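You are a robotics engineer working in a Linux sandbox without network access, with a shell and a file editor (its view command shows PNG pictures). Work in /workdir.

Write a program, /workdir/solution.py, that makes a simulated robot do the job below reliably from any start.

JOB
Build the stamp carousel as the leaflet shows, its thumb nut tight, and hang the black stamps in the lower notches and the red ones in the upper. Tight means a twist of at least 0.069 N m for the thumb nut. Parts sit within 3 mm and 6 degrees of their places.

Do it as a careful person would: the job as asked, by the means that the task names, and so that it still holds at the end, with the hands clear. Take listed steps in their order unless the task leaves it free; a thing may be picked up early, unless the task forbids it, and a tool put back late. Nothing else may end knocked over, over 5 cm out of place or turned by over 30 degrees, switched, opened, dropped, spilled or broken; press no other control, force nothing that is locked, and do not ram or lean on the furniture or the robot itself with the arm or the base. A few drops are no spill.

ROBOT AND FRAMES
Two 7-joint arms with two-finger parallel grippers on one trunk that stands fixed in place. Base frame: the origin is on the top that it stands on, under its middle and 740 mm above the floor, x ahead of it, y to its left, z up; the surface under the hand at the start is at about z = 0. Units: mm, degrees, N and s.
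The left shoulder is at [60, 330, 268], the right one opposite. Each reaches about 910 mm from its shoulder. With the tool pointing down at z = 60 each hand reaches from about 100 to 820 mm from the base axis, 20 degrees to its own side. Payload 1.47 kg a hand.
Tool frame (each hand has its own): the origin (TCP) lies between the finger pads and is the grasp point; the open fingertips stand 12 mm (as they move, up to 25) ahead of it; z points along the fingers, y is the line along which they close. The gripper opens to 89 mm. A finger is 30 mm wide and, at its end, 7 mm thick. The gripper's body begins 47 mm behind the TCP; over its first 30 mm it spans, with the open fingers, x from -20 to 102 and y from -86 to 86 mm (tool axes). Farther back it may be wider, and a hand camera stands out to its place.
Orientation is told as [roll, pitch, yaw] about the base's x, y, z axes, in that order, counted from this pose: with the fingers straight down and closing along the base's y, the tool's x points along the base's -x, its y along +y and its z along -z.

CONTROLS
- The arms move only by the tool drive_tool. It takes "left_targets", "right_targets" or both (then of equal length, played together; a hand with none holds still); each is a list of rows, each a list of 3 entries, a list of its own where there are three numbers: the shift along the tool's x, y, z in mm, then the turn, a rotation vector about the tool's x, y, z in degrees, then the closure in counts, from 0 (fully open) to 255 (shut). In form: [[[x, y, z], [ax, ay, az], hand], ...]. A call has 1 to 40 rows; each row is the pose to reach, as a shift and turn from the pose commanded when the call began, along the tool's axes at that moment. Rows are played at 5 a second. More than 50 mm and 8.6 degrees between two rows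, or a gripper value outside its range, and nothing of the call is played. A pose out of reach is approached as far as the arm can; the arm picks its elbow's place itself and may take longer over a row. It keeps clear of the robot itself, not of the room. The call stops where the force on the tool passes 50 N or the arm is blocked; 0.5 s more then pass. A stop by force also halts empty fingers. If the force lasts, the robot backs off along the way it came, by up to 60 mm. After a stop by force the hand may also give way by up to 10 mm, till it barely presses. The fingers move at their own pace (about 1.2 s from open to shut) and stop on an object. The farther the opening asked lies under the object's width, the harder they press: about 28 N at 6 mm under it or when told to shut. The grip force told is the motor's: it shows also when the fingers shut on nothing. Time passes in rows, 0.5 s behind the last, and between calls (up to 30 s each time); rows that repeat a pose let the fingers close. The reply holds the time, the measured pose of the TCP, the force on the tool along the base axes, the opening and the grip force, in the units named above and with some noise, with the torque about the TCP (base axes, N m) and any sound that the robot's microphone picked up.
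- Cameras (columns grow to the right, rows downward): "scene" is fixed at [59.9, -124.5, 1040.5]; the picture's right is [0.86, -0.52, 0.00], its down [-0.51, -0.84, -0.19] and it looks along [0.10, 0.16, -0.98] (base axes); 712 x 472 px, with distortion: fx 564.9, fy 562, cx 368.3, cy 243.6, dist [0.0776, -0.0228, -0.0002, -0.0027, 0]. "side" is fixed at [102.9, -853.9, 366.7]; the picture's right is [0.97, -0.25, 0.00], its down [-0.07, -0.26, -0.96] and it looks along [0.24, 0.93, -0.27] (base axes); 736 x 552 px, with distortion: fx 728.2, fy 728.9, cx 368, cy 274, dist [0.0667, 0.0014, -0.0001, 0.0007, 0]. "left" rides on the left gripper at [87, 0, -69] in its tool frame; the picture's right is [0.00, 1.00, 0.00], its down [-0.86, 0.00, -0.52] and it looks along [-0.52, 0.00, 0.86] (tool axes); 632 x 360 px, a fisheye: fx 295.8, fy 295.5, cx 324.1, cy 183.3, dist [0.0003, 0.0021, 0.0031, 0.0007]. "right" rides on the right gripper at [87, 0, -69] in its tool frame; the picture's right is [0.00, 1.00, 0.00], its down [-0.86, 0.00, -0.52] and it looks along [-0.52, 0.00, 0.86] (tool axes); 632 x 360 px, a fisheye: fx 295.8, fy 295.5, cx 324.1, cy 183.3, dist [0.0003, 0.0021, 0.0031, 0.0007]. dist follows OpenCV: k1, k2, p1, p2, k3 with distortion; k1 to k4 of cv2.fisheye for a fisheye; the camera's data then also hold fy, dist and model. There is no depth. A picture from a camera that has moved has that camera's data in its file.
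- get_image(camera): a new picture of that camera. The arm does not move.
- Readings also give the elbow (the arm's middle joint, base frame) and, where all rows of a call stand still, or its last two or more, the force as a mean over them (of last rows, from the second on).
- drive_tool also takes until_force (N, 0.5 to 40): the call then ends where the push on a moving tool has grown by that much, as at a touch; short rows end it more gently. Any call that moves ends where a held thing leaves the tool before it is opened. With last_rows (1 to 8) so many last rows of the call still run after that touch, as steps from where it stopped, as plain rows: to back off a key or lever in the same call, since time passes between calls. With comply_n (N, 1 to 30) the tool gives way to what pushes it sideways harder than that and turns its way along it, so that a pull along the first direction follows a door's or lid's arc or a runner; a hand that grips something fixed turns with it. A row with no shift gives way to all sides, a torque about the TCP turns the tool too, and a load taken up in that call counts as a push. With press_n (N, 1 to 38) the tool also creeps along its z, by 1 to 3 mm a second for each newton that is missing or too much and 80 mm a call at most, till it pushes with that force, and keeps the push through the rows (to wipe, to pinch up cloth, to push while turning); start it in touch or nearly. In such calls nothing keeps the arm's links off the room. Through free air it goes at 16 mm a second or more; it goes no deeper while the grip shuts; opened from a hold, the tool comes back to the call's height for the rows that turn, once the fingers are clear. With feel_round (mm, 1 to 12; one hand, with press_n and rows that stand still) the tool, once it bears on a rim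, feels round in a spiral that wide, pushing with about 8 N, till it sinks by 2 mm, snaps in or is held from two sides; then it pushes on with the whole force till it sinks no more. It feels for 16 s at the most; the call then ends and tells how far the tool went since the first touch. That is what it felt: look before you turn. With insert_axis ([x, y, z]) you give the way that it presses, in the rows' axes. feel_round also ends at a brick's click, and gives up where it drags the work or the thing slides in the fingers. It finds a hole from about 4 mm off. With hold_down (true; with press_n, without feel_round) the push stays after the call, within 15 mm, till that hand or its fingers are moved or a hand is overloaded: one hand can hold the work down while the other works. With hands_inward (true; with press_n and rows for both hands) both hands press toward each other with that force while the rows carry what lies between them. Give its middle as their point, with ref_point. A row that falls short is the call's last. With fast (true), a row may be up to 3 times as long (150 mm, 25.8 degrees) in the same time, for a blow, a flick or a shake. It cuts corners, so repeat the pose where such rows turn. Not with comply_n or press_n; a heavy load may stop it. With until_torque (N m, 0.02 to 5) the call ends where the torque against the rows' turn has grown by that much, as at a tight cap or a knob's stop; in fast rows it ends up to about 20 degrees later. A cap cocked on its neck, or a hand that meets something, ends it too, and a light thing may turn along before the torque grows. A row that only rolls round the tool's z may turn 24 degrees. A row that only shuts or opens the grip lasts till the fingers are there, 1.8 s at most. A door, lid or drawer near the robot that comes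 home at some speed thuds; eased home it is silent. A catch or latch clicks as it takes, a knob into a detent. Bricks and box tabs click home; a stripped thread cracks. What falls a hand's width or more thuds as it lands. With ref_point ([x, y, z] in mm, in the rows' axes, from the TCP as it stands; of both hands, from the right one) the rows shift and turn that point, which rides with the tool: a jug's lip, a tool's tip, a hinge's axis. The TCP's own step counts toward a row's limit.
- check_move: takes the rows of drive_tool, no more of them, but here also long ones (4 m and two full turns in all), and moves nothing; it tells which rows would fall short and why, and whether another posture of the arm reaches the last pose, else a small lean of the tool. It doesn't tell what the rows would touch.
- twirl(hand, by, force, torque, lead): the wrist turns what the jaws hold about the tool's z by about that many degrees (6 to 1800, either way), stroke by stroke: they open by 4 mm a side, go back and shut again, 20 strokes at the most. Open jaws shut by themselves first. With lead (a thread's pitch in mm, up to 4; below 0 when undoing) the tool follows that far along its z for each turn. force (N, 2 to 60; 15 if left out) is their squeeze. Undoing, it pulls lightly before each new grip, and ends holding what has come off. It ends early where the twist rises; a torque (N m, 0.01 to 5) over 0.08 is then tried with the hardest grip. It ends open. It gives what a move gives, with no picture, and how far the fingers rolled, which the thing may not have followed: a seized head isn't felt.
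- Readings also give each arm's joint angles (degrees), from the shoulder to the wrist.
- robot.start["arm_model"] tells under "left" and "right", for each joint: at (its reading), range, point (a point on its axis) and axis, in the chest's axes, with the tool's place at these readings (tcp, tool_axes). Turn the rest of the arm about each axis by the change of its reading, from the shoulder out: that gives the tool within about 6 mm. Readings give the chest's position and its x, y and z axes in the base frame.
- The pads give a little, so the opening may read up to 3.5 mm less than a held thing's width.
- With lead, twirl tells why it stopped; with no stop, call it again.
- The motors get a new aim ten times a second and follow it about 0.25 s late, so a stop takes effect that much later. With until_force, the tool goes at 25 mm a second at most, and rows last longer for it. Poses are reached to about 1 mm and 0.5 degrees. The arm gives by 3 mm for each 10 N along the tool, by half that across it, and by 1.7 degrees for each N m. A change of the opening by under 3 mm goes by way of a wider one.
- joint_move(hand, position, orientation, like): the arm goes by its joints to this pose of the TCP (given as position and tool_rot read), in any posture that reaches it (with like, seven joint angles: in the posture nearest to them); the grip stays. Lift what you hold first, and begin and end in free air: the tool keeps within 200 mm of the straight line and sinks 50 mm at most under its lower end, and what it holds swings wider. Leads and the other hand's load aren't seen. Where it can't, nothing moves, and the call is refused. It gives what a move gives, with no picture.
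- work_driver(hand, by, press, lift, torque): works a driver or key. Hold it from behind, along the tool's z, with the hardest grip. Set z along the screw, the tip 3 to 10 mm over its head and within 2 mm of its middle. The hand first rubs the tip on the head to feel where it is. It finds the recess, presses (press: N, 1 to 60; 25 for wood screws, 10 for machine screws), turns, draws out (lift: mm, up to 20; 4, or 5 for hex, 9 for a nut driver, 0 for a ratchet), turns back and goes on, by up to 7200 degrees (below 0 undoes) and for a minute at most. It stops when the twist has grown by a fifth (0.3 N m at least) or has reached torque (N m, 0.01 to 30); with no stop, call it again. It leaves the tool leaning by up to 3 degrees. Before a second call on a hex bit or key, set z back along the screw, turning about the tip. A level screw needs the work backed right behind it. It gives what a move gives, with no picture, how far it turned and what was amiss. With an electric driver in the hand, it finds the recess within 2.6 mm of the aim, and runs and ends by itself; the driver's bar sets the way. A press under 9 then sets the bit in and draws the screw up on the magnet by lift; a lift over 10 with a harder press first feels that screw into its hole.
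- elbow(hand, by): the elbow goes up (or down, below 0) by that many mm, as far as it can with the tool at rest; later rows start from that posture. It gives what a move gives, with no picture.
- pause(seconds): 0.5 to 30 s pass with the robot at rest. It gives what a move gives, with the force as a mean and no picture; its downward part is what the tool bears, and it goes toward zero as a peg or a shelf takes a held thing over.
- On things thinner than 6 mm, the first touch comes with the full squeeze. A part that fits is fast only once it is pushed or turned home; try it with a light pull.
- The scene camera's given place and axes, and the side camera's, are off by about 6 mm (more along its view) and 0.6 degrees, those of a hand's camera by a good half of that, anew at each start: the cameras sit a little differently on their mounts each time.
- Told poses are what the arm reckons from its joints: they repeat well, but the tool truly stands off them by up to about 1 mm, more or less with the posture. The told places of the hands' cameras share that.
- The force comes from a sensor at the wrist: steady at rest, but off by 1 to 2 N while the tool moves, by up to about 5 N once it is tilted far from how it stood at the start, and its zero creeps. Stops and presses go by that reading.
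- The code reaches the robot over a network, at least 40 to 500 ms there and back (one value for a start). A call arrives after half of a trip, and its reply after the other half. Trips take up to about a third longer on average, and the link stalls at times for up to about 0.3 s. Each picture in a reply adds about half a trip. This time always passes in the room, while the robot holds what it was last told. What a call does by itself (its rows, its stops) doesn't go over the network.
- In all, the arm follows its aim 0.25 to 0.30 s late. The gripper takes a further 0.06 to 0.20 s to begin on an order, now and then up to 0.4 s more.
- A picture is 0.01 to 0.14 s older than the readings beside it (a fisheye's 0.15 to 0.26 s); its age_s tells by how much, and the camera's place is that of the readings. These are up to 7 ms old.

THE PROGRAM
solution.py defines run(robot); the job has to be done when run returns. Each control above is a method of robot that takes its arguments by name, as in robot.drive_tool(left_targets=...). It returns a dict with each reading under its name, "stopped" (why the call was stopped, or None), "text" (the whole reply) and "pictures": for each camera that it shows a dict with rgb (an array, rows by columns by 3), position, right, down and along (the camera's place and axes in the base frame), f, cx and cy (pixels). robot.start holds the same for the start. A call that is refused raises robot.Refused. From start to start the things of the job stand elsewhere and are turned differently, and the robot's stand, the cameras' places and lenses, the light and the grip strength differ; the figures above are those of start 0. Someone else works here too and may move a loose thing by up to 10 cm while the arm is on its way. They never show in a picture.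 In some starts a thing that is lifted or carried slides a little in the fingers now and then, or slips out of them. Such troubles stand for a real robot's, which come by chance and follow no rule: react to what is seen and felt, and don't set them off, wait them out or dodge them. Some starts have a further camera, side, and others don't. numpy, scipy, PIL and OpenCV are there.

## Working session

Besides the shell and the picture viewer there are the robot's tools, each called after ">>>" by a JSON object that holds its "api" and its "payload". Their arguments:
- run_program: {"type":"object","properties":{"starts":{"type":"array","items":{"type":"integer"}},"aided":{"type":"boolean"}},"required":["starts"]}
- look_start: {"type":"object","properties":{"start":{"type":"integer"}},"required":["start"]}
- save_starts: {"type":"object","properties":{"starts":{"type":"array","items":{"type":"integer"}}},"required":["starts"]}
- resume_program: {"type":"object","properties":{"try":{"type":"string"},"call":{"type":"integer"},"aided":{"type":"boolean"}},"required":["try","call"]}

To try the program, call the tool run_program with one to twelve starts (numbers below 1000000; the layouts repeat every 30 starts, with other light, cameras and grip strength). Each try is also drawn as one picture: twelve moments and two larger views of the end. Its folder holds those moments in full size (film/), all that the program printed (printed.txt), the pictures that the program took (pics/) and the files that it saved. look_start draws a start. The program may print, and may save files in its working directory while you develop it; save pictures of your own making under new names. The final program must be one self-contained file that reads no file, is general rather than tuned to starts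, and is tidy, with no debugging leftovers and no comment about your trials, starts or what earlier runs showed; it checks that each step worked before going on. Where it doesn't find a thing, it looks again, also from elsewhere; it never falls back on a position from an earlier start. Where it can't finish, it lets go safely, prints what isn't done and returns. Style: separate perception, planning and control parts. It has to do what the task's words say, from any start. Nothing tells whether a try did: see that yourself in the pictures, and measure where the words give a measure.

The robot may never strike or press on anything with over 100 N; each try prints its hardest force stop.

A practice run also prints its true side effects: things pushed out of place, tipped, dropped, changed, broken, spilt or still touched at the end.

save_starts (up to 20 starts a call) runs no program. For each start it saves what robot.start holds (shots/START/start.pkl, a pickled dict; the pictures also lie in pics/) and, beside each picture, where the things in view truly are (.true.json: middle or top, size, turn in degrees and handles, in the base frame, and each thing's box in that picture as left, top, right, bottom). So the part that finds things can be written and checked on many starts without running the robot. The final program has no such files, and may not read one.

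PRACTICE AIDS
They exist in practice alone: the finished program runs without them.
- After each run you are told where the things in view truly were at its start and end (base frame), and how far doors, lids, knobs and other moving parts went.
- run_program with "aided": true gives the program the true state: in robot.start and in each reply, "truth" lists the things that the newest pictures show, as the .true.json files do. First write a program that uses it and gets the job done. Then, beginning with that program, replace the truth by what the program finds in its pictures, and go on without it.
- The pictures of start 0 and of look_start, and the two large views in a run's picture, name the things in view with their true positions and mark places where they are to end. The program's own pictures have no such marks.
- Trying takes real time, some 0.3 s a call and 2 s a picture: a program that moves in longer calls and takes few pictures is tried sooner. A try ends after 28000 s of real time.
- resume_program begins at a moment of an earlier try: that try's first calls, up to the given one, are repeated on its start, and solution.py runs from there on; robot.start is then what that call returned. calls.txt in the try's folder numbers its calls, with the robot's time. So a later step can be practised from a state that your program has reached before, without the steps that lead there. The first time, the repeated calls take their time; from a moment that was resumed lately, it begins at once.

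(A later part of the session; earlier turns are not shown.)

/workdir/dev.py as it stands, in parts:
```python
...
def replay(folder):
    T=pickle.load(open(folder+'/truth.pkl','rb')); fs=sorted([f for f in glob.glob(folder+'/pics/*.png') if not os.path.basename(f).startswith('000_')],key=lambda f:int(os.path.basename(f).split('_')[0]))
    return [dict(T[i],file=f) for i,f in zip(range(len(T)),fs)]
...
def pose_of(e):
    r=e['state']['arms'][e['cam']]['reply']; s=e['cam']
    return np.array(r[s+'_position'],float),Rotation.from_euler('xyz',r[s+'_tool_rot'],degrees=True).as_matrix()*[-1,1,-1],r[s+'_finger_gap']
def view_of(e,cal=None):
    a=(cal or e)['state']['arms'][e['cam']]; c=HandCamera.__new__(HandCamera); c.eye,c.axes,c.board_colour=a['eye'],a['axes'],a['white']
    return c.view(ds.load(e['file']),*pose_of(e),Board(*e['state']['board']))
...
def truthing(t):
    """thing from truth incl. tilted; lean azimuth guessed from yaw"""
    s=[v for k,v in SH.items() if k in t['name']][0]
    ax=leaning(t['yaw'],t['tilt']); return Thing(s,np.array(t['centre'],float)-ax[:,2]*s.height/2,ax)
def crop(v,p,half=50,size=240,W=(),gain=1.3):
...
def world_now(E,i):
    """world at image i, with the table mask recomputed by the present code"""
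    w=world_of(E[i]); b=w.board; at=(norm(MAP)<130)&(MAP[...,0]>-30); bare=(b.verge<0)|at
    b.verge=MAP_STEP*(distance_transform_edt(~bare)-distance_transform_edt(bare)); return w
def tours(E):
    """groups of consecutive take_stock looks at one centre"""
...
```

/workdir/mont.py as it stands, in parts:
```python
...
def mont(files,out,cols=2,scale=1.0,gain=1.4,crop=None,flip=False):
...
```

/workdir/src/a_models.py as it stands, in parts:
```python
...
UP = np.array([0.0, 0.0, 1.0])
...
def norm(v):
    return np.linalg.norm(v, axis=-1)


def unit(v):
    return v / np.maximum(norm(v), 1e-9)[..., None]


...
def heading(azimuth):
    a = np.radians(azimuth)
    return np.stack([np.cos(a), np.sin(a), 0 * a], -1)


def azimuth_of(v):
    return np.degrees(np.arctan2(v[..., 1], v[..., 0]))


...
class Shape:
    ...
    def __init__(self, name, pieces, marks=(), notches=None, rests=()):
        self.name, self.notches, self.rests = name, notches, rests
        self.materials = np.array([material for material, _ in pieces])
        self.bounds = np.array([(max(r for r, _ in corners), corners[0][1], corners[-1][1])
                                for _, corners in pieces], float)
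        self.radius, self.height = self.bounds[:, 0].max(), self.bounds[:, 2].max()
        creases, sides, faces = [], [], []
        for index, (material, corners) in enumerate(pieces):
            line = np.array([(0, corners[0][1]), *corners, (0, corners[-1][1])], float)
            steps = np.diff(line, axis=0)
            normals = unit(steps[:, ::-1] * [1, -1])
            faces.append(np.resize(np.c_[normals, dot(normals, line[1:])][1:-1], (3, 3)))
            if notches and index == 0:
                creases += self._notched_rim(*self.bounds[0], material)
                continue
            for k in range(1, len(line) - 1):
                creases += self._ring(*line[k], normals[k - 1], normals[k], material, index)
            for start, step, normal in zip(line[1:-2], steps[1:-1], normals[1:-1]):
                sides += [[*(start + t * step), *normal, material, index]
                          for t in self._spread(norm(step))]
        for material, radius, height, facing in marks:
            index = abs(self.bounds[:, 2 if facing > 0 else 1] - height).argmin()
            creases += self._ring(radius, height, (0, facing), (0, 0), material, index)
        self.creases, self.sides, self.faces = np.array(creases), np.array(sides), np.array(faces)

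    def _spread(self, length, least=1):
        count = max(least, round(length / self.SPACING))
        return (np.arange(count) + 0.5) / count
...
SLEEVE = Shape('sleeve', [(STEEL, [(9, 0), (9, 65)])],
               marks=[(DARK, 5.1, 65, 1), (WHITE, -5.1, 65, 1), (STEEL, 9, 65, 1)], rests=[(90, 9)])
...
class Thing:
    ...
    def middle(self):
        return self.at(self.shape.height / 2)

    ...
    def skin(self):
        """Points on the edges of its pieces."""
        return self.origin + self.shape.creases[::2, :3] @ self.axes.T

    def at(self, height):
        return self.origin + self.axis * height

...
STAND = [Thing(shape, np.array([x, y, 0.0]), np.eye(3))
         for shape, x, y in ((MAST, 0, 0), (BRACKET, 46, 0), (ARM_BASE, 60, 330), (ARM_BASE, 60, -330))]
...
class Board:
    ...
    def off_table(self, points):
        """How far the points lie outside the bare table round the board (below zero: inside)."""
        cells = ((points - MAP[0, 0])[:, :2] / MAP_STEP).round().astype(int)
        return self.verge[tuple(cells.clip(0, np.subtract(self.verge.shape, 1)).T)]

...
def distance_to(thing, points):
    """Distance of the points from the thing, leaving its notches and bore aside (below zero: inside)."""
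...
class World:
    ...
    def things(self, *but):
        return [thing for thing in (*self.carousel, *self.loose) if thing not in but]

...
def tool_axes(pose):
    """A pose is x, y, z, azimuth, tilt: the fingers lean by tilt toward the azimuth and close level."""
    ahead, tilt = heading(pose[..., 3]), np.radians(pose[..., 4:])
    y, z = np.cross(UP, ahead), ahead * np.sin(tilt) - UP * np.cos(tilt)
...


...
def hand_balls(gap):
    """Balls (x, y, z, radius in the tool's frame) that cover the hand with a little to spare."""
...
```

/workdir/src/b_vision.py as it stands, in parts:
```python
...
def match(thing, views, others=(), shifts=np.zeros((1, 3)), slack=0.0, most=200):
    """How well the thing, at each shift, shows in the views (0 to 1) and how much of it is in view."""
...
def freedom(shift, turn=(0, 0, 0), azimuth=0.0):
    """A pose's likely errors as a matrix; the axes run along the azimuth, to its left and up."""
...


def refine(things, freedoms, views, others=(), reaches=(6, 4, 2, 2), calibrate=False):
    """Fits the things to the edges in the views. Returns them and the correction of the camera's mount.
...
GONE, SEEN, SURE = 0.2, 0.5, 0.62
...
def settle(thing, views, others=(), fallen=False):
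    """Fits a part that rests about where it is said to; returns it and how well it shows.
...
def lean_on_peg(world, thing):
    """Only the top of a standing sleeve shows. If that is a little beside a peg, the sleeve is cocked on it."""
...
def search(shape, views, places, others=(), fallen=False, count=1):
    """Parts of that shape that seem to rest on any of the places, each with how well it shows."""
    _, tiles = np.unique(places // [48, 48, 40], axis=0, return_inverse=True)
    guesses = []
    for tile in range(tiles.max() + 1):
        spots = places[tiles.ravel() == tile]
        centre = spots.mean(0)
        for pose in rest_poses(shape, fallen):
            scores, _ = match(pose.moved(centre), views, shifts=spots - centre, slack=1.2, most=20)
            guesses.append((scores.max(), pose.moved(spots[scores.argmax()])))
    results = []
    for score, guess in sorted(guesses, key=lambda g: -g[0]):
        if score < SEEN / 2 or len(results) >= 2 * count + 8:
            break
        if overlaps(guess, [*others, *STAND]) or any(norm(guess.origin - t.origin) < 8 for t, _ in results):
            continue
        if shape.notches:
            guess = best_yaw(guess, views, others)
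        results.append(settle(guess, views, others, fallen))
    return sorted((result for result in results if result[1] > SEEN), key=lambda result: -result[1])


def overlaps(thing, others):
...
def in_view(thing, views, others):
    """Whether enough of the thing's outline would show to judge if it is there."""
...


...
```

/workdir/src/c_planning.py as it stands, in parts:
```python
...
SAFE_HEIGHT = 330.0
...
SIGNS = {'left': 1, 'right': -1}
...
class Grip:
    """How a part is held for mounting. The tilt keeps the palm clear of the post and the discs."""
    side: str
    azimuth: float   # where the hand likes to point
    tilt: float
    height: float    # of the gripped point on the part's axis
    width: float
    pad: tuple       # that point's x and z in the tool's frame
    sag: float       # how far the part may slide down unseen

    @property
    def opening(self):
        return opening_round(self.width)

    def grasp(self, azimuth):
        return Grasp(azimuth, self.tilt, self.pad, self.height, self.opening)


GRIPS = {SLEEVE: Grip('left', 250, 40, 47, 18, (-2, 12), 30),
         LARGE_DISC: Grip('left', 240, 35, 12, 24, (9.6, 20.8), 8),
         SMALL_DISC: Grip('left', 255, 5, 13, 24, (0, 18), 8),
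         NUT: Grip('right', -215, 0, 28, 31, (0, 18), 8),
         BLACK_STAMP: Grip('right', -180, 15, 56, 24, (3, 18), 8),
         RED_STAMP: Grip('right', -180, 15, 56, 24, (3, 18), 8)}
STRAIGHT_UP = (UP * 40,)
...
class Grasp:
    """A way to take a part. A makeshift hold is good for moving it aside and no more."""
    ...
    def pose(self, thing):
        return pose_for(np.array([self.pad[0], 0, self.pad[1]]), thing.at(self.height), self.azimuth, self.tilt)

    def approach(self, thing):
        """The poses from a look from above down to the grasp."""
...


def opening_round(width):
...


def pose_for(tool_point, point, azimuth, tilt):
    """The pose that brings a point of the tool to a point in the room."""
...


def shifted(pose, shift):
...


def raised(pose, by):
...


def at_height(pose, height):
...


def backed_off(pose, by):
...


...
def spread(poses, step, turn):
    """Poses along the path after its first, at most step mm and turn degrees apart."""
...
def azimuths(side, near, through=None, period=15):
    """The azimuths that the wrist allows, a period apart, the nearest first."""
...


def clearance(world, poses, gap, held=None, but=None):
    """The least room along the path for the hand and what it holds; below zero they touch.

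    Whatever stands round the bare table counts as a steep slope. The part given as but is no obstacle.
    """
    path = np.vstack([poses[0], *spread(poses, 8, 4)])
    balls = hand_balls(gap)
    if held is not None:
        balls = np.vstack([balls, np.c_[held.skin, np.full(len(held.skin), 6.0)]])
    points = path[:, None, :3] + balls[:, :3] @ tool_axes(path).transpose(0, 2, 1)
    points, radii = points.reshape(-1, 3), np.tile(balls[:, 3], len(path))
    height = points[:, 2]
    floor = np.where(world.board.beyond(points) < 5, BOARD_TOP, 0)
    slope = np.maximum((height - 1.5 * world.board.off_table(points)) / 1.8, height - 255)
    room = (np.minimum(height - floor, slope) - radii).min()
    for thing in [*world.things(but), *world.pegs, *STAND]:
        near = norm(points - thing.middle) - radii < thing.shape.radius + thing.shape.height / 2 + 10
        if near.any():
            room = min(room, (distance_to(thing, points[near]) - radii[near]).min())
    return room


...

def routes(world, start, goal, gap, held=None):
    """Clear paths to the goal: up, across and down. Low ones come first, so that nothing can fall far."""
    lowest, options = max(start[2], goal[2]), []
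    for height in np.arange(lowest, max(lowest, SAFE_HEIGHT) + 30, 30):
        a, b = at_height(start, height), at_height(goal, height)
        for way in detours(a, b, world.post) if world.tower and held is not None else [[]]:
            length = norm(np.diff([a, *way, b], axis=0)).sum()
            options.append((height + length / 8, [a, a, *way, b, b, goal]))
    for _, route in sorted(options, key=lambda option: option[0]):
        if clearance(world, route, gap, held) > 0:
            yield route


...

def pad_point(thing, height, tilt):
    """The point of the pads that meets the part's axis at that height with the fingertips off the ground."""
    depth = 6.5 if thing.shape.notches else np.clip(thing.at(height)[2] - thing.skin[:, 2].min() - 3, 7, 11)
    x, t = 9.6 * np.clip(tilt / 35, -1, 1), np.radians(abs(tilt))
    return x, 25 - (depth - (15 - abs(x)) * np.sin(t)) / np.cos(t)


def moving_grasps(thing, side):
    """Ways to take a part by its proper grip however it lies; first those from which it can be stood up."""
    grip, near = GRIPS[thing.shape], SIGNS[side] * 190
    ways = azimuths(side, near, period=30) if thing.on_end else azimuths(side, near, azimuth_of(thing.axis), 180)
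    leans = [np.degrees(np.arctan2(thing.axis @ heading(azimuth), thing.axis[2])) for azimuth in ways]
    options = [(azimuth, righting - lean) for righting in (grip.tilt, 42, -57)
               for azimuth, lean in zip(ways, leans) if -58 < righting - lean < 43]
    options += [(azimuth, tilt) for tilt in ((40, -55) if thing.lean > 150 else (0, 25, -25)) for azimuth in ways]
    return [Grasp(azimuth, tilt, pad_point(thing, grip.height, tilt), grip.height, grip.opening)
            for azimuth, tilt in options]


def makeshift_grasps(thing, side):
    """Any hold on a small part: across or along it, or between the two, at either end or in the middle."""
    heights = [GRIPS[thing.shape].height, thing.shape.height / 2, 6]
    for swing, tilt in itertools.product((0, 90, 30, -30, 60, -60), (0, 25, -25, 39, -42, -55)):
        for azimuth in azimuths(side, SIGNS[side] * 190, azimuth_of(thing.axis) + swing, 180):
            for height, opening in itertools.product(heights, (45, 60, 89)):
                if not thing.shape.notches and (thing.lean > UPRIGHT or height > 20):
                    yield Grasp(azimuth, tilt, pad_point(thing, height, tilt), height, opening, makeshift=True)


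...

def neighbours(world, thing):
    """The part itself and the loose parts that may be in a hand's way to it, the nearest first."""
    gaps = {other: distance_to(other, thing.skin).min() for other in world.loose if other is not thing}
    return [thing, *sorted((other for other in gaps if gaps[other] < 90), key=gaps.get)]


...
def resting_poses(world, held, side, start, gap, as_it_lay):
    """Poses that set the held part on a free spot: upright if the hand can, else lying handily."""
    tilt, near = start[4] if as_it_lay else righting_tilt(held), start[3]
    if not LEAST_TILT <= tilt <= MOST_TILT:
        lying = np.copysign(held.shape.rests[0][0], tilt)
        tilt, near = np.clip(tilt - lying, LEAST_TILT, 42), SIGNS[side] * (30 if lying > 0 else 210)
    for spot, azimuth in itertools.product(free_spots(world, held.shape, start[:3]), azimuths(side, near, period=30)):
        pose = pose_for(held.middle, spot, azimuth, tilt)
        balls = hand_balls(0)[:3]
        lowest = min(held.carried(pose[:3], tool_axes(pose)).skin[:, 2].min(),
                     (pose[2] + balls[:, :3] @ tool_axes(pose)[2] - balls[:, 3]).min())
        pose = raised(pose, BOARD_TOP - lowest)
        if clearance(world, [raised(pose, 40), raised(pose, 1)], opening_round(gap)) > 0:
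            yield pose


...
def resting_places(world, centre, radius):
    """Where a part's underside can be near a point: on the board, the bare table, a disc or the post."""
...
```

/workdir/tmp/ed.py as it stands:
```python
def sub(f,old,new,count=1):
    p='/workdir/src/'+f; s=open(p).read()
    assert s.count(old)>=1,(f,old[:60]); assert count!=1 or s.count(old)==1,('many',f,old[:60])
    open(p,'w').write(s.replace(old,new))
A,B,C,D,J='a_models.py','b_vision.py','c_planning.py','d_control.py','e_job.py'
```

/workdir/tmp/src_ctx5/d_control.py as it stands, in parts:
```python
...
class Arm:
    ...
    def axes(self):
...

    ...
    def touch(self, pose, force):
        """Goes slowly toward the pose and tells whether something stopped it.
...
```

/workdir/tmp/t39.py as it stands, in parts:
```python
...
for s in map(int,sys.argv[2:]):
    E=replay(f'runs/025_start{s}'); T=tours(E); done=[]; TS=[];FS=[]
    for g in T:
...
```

View /workdir/tmp/m.png

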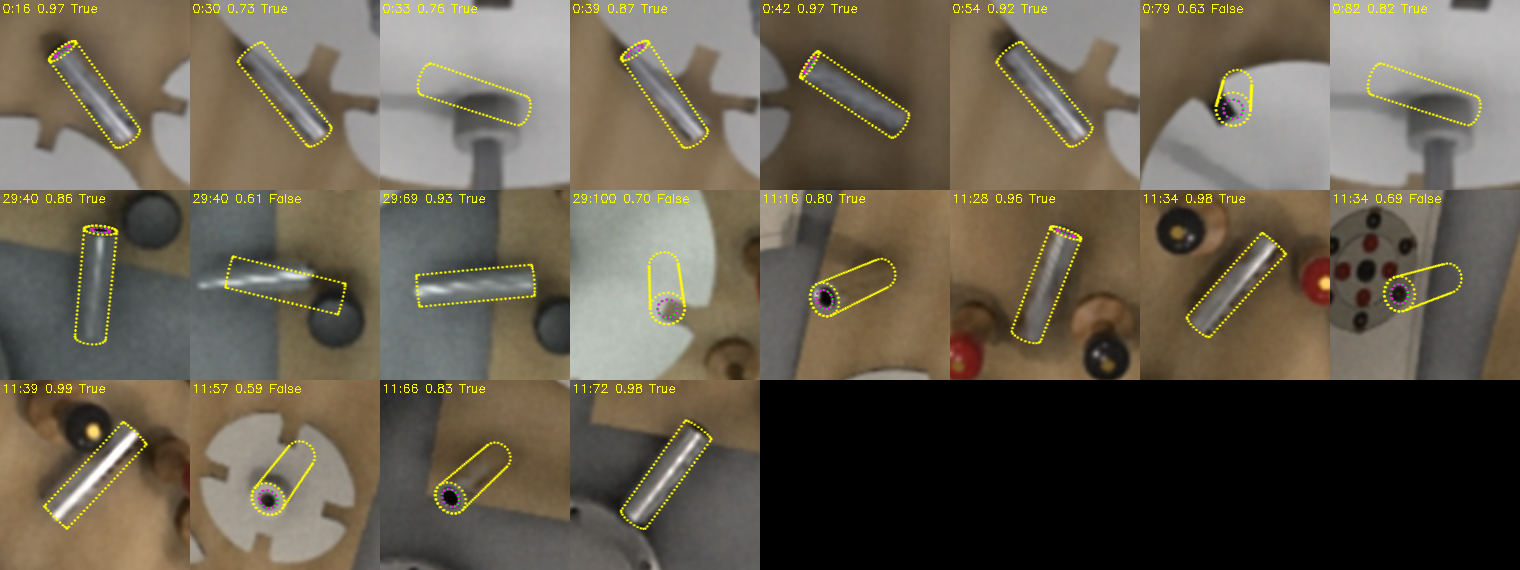

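```bash
cd /workdir && cat > tmp/e12.py <<'EOF'
from ed import *
def cut(f,a,b,new):
    p='/workdir/src/'+f; s=open(p).read(); i=s.index(a); j=s.index(b,i); open(p,'w').write(s[:i]+new+s[j:])
sub(B,"""        results.append(settle(guess, views, others, fallen))
""","""        thing, score = settle(guess, views, others, fallen)
        doubtful = fallen and sum(match(thing, [view], others)[0][0] > 0.8 * SEEN for view in views) < 2
        results.append((thing, score * (0.8 if doubtful else 1)))
""")
# ---- planning
sub(C,"    pad: tuple       # that point's x and z in the tool's frame","    pad: tuple       # that point's place in the tool's frame")
for a,b in (("(-2, 12)","(-2, 0, 12)"),("(9.6, 20.8)","(9.6, 0, 20.8)")): sub(C,a,b)
sub(C,"(0, 18), 8)","(0, 0, 18), 8)",2); sub(C,"(3, 18), 8)","(3, 0, 18), 8)",2)
sub(C,"pose_for(np.array([self.pad[0], 0, self.pad[1]]), thing","pose_for(np.array(self.pad), thing")
sub(C,"""        return opening_round(self.width)

    def grasp(self, azimuth):
        return Grasp(azimuth, self.tilt, self.pad, self.height, self.opening)
""","""        return opening_round(self.width)

    def grasp(self, azimuth):
        return Grasp(azimuth, self.tilt, self.pad, self.height, self.width, self.opening)
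""")
sub(C,"""    height: float
    opening: float
    makeshift""","""    height: float
    width: float
    opening: float
    makeshift""")
cut(C,"def clearance(","    path = np.vstack([poses[0]",'''def clearance(world, poses, gap, held=None, but=None, verge=0.0):
    """The least room along the path for the hand and what it holds; below zero they touch.

    Whatever stands round the bare table counts as a steep slope that begins verge mm beyond it.
    The part given as but is no obstacle.
    """
''')
sub(C,"(height - 1.5 * world.board.off_table(points)) / 1.8","(height - 1.5 * (world.board.off_table(points) - verge)) / 1.8")
sub(C,"""def routes(world, start, goal, gap, held=None):
    \"\"\"Clear paths to the goal: up, across and down. Low ones come first, so that nothing can fall far.\"\"\"
    lowest, options = max(start[2], goal[2]), []
""","""def routes(world, start, goal, gap, held=None):
    \"\"\"Clear paths to the goal: up, across and down. Low ones come first, so that nothing can fall far.\"\"\"
    lowest, options, least = max(start[2], goal[2]), [], min(clearance(world, [start], gap, held) - 0.5, 0)
""")
sub(C,"""        if clearance(world, route, gap, held) > 0:
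            yield route
""","""        if clearance(world, route, gap, held) > least and clearance(world, route[2:], gap, held) > 0:
            yield route


def ways_up(world, trail, gap, shoulder):
    \"\"\"Ways for the hand from the end of its trail into free air, the clear ones first.

    It rises where it is, after backing off, or after going back along the trail; a stretched arm draws in as it rises.
    \"\"\"
    pose, blocked = trail[-1], []
    least = min(clearance(world, [pose], gap), 0) - 1
    for way in ([pose], [pose, backed_off(pose, 55)], *(trail[:-k - 1:-1] for k in range(2, len(trail) + 1))):
        top = at_height(way[-1], SAFE_HEIGHT)
        for end in (top, shifted(top, 80 * unit((shoulder - top[:3]) * [1, 1, 0]))):
            if clearance(world, [*way, end], gap) > least:
                yield [*way, end]
            else:
                blocked.append([*way, end])
    yield from blocked
""")
cut(C,"def pad_point(","def moving_grasps",'''def pad_point(thing, height, tilt, aside=0.0):
    """The point of the pads that meets the part's axis at that height with the fingertips off the ground."""
    depth = 6.5 if thing.shape.notches else np.clip(thing.at(height)[2] - thing.skin[:, 2].min() - 3, 7, 11)
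    x, t = np.clip(9.6 * np.clip(tilt / 35, -1, 1) + aside, -12, 12), np.radians(tilt)
    return x, 0, 25 - (depth - (15 * np.sign(t) - x) * np.sin(t)) / np.cos(t)


''')
sub(C,"grip.height, grip.opening)\n            for azimuth, tilt in options]","grip.height, grip.width, grip.opening)\n            for azimuth, tilt in options]")
cut(C,"def makeshift_grasps(","def neighbours(",'''def pinch(thing, azimuth, tilt, height, aside):
    """A makeshift hold near that height of the part's axis, opened just enough for what comes between the fingers."""
    x, _, z = pad_point(thing, height, tilt, aside)
    local = (thing.skin - thing.at(height)) @ tool_axes(np.array([0, 0, 0, azimuth, tilt]))
    between = local[abs(local[:, 0] + x) < 20, 1]
    width = np.ptp(between)
    return Grasp(azimuth, tilt, (x, width / 2 - between.max(), z), height, width, min(width + 14, 89), makeshift=True)


def makeshift_grasps(thing, side):
    """Any hold on a small part: across or along it, or between the two, at either end or in the middle."""
    heights = [GRIPS[thing.shape].height, *((6, thing.shape.height / 2) if thing.lying else ())]
    swings = () if thing.shape.notches else (0, 90, 20, -20, 70, -70, 45, -45)
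    for aside, swing, tilt in itertools.product((0, -10, 10), swings, (0, 25, -25, 12, -12, 39, -42, -55)):
        for azimuth in azimuths(side, SIGNS[side] * 190, azimuth_of(thing.axis) + swing, 180):
            yield from (pinch(thing, azimuth, tilt, height, aside) for height in heights)


def ways_out(world, thing):
    """The ways by which a loose part comes free of the carousel and the mast: straight up, or a little up and outward."""
    def room(shifts):
        return np.array([distance_to(other, thing.skin[::2] + shifts[:, None]).min() for other in world.carousel + STAND])

    out = min(((thing.middle - centre) * [1, 1, 0] for centre in (world.post, STAND[0].origin)), key=norm)
    ways = [(UP * lift, UP * lift + heading(azimuth_of(out) + aside) * (150 - norm(out)))
            for lift in (6, 26) for aside in (0, -25, 25) if 20 < norm(out) < 130]
    least = np.minimum(room(np.zeros((1, 3))), 0) - 1.5
    return [way for way in (STRAIGHT_UP, *ways)
            if (room(spread([0 * UP, *way, way[-1] + UP * 200], 5, 1)) > least).all()]


def clear_grasps(world, thing, grasps):
    """Those of the grasps that the open hand can come to and shut in, each with its way in and out."""
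    ways = ways_out(world, thing) if thing in world.loose else [STRAIGHT_UP]
    for grasp in grasps:
        but, verge = (None, 8) if grasp.makeshift else (thing, 0)
        stages = (grasp.opening, but), ((grasp.opening + grasp.width) / 2, thing), (grasp.width, thing)
        if all(clearance(world, [grasp.pose(thing)], gap, None, passed, verge) > -0.5 for gap, passed in stages):
            for way in ways:
                path = replace(grasp, way=way).approach(thing)
                if clearance(world, [at_height(path[0], SAFE_HEIGHT), *path], grasp.opening, None, but, verge) > -0.5:
                    yield replace(grasp, way=way)
                    break


''')
sub(C,"if clearance(world, [raised(pose, 40), raised(pose, 1)], opening_round(gap)) > 0:","if clearance(world, [at_height(pose, SAFE_HEIGHT), raised(pose, 1)], opening_round(gap)) > 0:")
EOF
cd tmp && python3 e12.py && cd .. && export OMP_NUM_THREADS=1 && cat > tmp/t40.py <<'EOF'
import sys; sys.path.insert(0,"."); from dev import *
import collections
for s,p in ((2,(484,-32,15)),(2,(116,30,15)),(2,(455,49,19)),(8,(82,-17,15)),(4,(67,-125,15)),(3,(406,-17,17)),(8,(250,61,29)),(8,(309,65,19)),(8,(366,-10,43)),(14,(274,71,23)),(22,(428,-204,13)),(29,(147,232,14)),(11,(151,283,13)),(11,(199,301,45))):
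    E=replay(f'runs/025_start{s}'); best=None
    for g in tours(E):
        e=E[g[0]]; tr=[t for t in e['truth'] if norm(np.array(t['centre'])-p)<7 and t['tilt']>3]
        if not tr or norm(pose_of(e)[0][:2]-p[:2])>200: continue
        w=world_now(E,g[0]); sh=truthing(tr[0]).shape; V=[view_of(E[i]) for i in g]
        w.loose=[t for t in w.loose if norm(t.middle-p)>20 and min(norm(t.middle-x['centre']) for x in e['truth'])<6]
        R=[(t,sc) for t,sc in search(sh,V,resting_places(w,np.array(p),30),w.things(),True) if not overlaps(t,w.things()+STAND)]
        if R: best=lean_on_peg(w,R[0][0]),R[0][1]; break
    if not best: print(s,p,'not found'); continue
    th,sc=best; w.loose.append(th); t0=time.time(); out=[]
    for g in (moving_grasps,makeshift_grasps):
        G=list(clear_grasps(w,th,g(th,'right'))); K={(round(x.azimuth),round(x.tilt)) for x in G}
        out.append(f"{len(G)}/{len(K)}"+(f" az{G[0].azimuth:.0f} t{G[0].tilt:.0f} h{G[0].height:.0f} w{G[0].width:.0f} way{len(G[0].way)}" if G else ''))
    print(s,p,sh.name,f"{sc:.2f} e={(th.middle-tr[0]['centre']).round(1)} l{th.lean:.0f}/{tr[0]['tilt']} az{azimuth_of(th.axis):.0f}",out,len(ways_out(w,th)),f'{time.time()-t0:.0f}s')
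EOF
python3 tmp/t40.py
```

```text
2 (484, -32, 15) black stamp 0.65 e=[-0.   0.2 -0.7] l102/97 az77 ['0/0', '100/50 az-283 t25 h6 w36 way1'] 1 1s
2 (116, 30, 15) black stamp 0.64 e=[-0.8 -0.1 -1.9] l95/97 az93 ['3/3 az-87 t38 h56 w24 way1', '197/49 az-87 t25 h56 w23 way1'] 7 2s
2 (455, 49, 19) black stamp 0.64 e=[ 0.1  0.9 -3.1] l108/106 az34 ['0/0', '153/50 az-146 t0 h6 w36 way1'] 1 1s
8 (82, -17, 15) black stamp 0.64 e=[-0.2 -1.1 -1.7] l98/97 az-172 ['0/0', '0/0'] 6 2s
4 (67, -125, 15) black stamp 0.75 e=[ 0.3 -0.  -1. ] l98/97 az-162 ['7/7 az18 t41 h56 w24 way1', '780/101 az-162 t0 h56 w23 way1'] 1 3s
3 (406, -17, 17) red stamp 0.69 e=[ 0.1 -0.3 -4.1] l90/101 az-3 ['0/0', '17/7 az-318 t-25 h56 w58 way1'] 7 1s
8 (250, 61, 29) black stamp 0.69 e=[-0.1 -1.4 -4.6] l105/110 az108 ['0/0', '69/28 az-72 t25 h56 w23 way2'] 6 2s
8 (309, 65, 19) red stamp 0.79 e=[ 0.3 -1.  -1.4] l88/91 az-52 ['0/0', '66/27 az-252 t-42 h6 w38 way2'] 3 2s
8 (366, -10, 43) red stamp 0.72 e=[-1.6  0.2 -1.7] l14/11 az-3 ['0/0', '3/3 az-163 t39 h56 w28 way2'] 6 1s
14 (274, 71, 23) small disc 0.90 e=[-0.1 -1.2 -6. ] l0/7 az0 ['0/0', '0/0'] 0 0s
22 (428, -204, 13) red stamp 0.68 e=[ 0.1 -0.9 -3. ] l92/91 az-94 ['0/0', '210/40 az-4 t0 h56 w66 way1'] 1 1sTraceback (most recent call last):
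  File "/workdir/tmp/t40.py", line 15, in <module>
    G=list(clear_grasps(w,th,g(th,'right'))); K={(round(x.azimuth),round(x.tilt)) for x in G}
  File "/workdir/src/c_planning.py", line 248, in clear_grasps
    for grasp in grasps:
                 ^^^^^^
  File "/workdir/src/c_planning.py", line 229, in makeshift_grasps
    yield from (pinch(thing, azimuth, tilt, height, aside) for height in heights)
  File "/workdir/src/c_planning.py", line 229, in <genexpr>
    yield from (pinch(thing, azimuth, tilt, height, aside) for height in heights)
                ~~~~~^^^^^^^^^^^^^^^^^^^^^^^^^^^^^^^^^^^^^
  File "/workdir/src/c_planning.py", line 219, in pinch
    width = np.ptp(between)
    return _methods._ptp(a, axis=axis, out=out, **kwargs)
           ~~~~~~~~~~~~~^^^^^^^^^^^^^^^^^^^^^^^^^^^^^^^^^
    umr_maximum(a, axis, None, out, keepdims),
    ~~~~~~~~~~~^^^^^^^^^^^^^^^^^^^^^^^^^^^^^^
ValueError: zero-size array to reduction operation maximum which has no identity
```

```bash
cd /workdir && cat > tmp/e13.py <<'EOF'
from ed import *
sub(A,"""np.array(sides), np.array(faces)
""","""np.array(sides), np.array(faces)
        round_about = heading(np.arange(0, 360, 45))
        self.skin = np.vstack([self.creases[::2, :3], *(round_about * r + UP * z for r, z in self.sides[1::3, :2])])
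""")
sub(A,'''        """Points on the edges of its pieces."""
        return self.origin + self.shape.creases[::2, :3] @ self.axes.T''','''        """Points on its edges and sides."""
        return self.origin + self.shape.skin @ self.axes.T''')
EOF
cd tmp && python3 e13.py && cd .. && export OMP_NUM_THREADS=1 && sed -i 's/^for s,p in (.*$/for s,p in ((8,(82,-17,15)),(14,(274,71,23)),(29,(147,232,14)),(11,(151,283,13)),(11,(199,301,45))):/' tmp/t40.py && cat >> tmp/t40.py <<'EOF'
    if s==8:
        R=sorted(((clearance(w,[g.pose(th)],g.opening,None,None,8),g) for g in makeshift_grasps(th,'right')),key=lambda x:-x[0])[:4]
        for c,g in R:
            P=g.pose(th); B=hand_balls(g.opening); pts=P[:3]+B[:,:3]@tool_axes(P).T
            print('  ',round(c,1),round(g.azimuth),g.tilt,g.height,round(g.width),[(o.shape.name,round((distance_to(o,pts)-B[:,3]).min(),1)) for o in w.things()+STAND if (distance_to(o,pts)-B[:,3]).min()<5])
    if s==14:
        (tp,),_=refine([th],[freedom([5,5,4],[6,6,4])],V,w.things(th)); print(tp.lean,tp.middle,match(tp,V,w.things(th)),match(th,V,w.things(th)),[v.eye.round() for v in V])
        ims=[crop(v,th.middle,80,300,[x]) for x in (th,tp) for v in V]; mont(ims,'tmp/m.png',cols=3,gain=1,scale=1)
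EOF
python3 tmp/t40.py
```

```text
8 (82, -17, 15) black stamp 0.64 e=[-0.2 -1.1 -1.7] l98/97 az-172 ['0/0', '0/0'] 6 2s
   13.7 -62 -55 6 68 []
   11.4 -242 39 6 68 []
   11.0 -62 -55 32.65 68 []
   10.7 -62 -42 6 68 []
14 (274, 71, 23) small disc 0.90 e=[-0.1 -1.2 -6. ] l0/7 az0 ['0/0', '0/0'] 0 0s
7.393375206693124 [273.55  70.65  21.72] (array([0.88]), array([220.])) (array([0.9]), array([214.])) [array([330., -90., 374.]), array([375.,  -4., 373.]), array([300.,  54., 374.])]
29 (147, 232, 14) sleeve 0.86 e=[-4.6 -0.9 -5. ] l90/101 az8 ['0/0', '222/59 az-172 t0 h6 w18 way1'] 1 1s
11 (151, 283, 13) sleeve 0.98 e=[-3.9 -0.8 -4. ] l90/99 az157 ['1/1 az-203 t25 h47 w18 way1', '92/25 az-203 t25 h47 w18 way1'] 1 1s
11 (199, 301, 45) sleeve 0.83 e=[-0.7  0.3 -0.9] l24/26 az121 ['9/9 az-239 t16 h47 w18 way1', '337/117 az-239 t0 h47 w18 way1'] 1 1s
```

View /workdir/tmp/m.png

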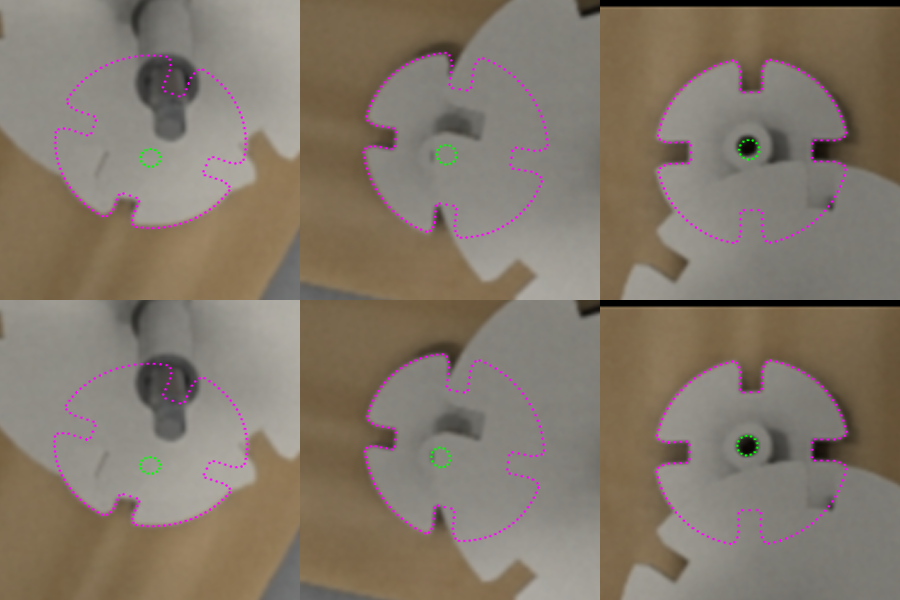

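```bash
cd /workdir && export OMP_NUM_THREADS=1 && cat > tmp/t41.py <<'EOF'
import sys; sys.path.insert(0,"."); from dev import *
import collections
R=collections.defaultdict(list)
for s in sys.argv[1:]:
    E=replay(f'runs/025_start{s}')
    for g in tours(E)[:14]:
        if len(g)<2: continue
        e=E[g[0]]; w=world_now(E,g[0]); V=[view_of(E[i]) for i in g]; c=w.post if abs(pose_of(e)[0][2]-190)<5 else pose_of(e)[0]
        for t in w.loose:
            if t.on_end and t.shape is not SLEEVE and norm((t.middle-c)[:2])<170 and any(norm(t.middle-x['centre'])<3 and x['tilt']<1 for x in e['truth']) and in_view(t,V,w.things(t)):
                O=w.things(t); f,sc=settle(t,V,O); (tp,),_=refine([f],[freedom([5,5,4],[6,6,4])],V,O); R[t.shape.name].append((tp.lean,match(tp,V,O)[0][0]-sc))
for k,v in R.items():
    v=np.array(v); print(k,len(v),'lean',np.percentile(v[:,0],[50,90,99,100]),'gain of worst',v[np.argsort(-v[:,0])[:4],1])
EOF
(python3 tmp/t41.py 0 2 3 14 10 > tmp/o1.txt &  python3 tmp/t41.py 4 8 11 22 29 > tmp/o2.txt; wait); cat tmp/o1.txt tmp/o2.txt
```

```text
red stamp 58 lean [0.3  0.47 0.75 0.8 ] gain of worst [-0.    0.02 -0.01  0.01]
black stamp 61 lean [0.42 0.74 1.   1.03] gain of worst [0.02 0.01 0.01 0.01]
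small disc 11 lean [0.14 0.28 0.32 0.32] gain of worst [ 0.02 -0.    0.01  0.01]
thumb nut 4 lean [0.43 0.44 0.44 0.44] gain of worst [-0.  0.  0.  0.]
red stamp 48 lean [0.28 0.54 5.76 7.13] gain of worst [-0.28 -0.14 -0.    0.01]
black stamp 53 lean [0.35 0.73 1.5  1.53] gain of worst [0.03 0.01 0.01 0.  ]
small disc 14 lean [0.14 0.55 0.58 0.58] gain of worst [0.01 0.02 0.   0.  ]
large disc 3 lean [0.09 0.27 0.31 0.31] gain of worst [0. 0. 0.]
thumb nut 7 lean [0.8  2.   2.27 2.3 ] gain of worst [ 0.    0.01  0.   -0.  ]
```

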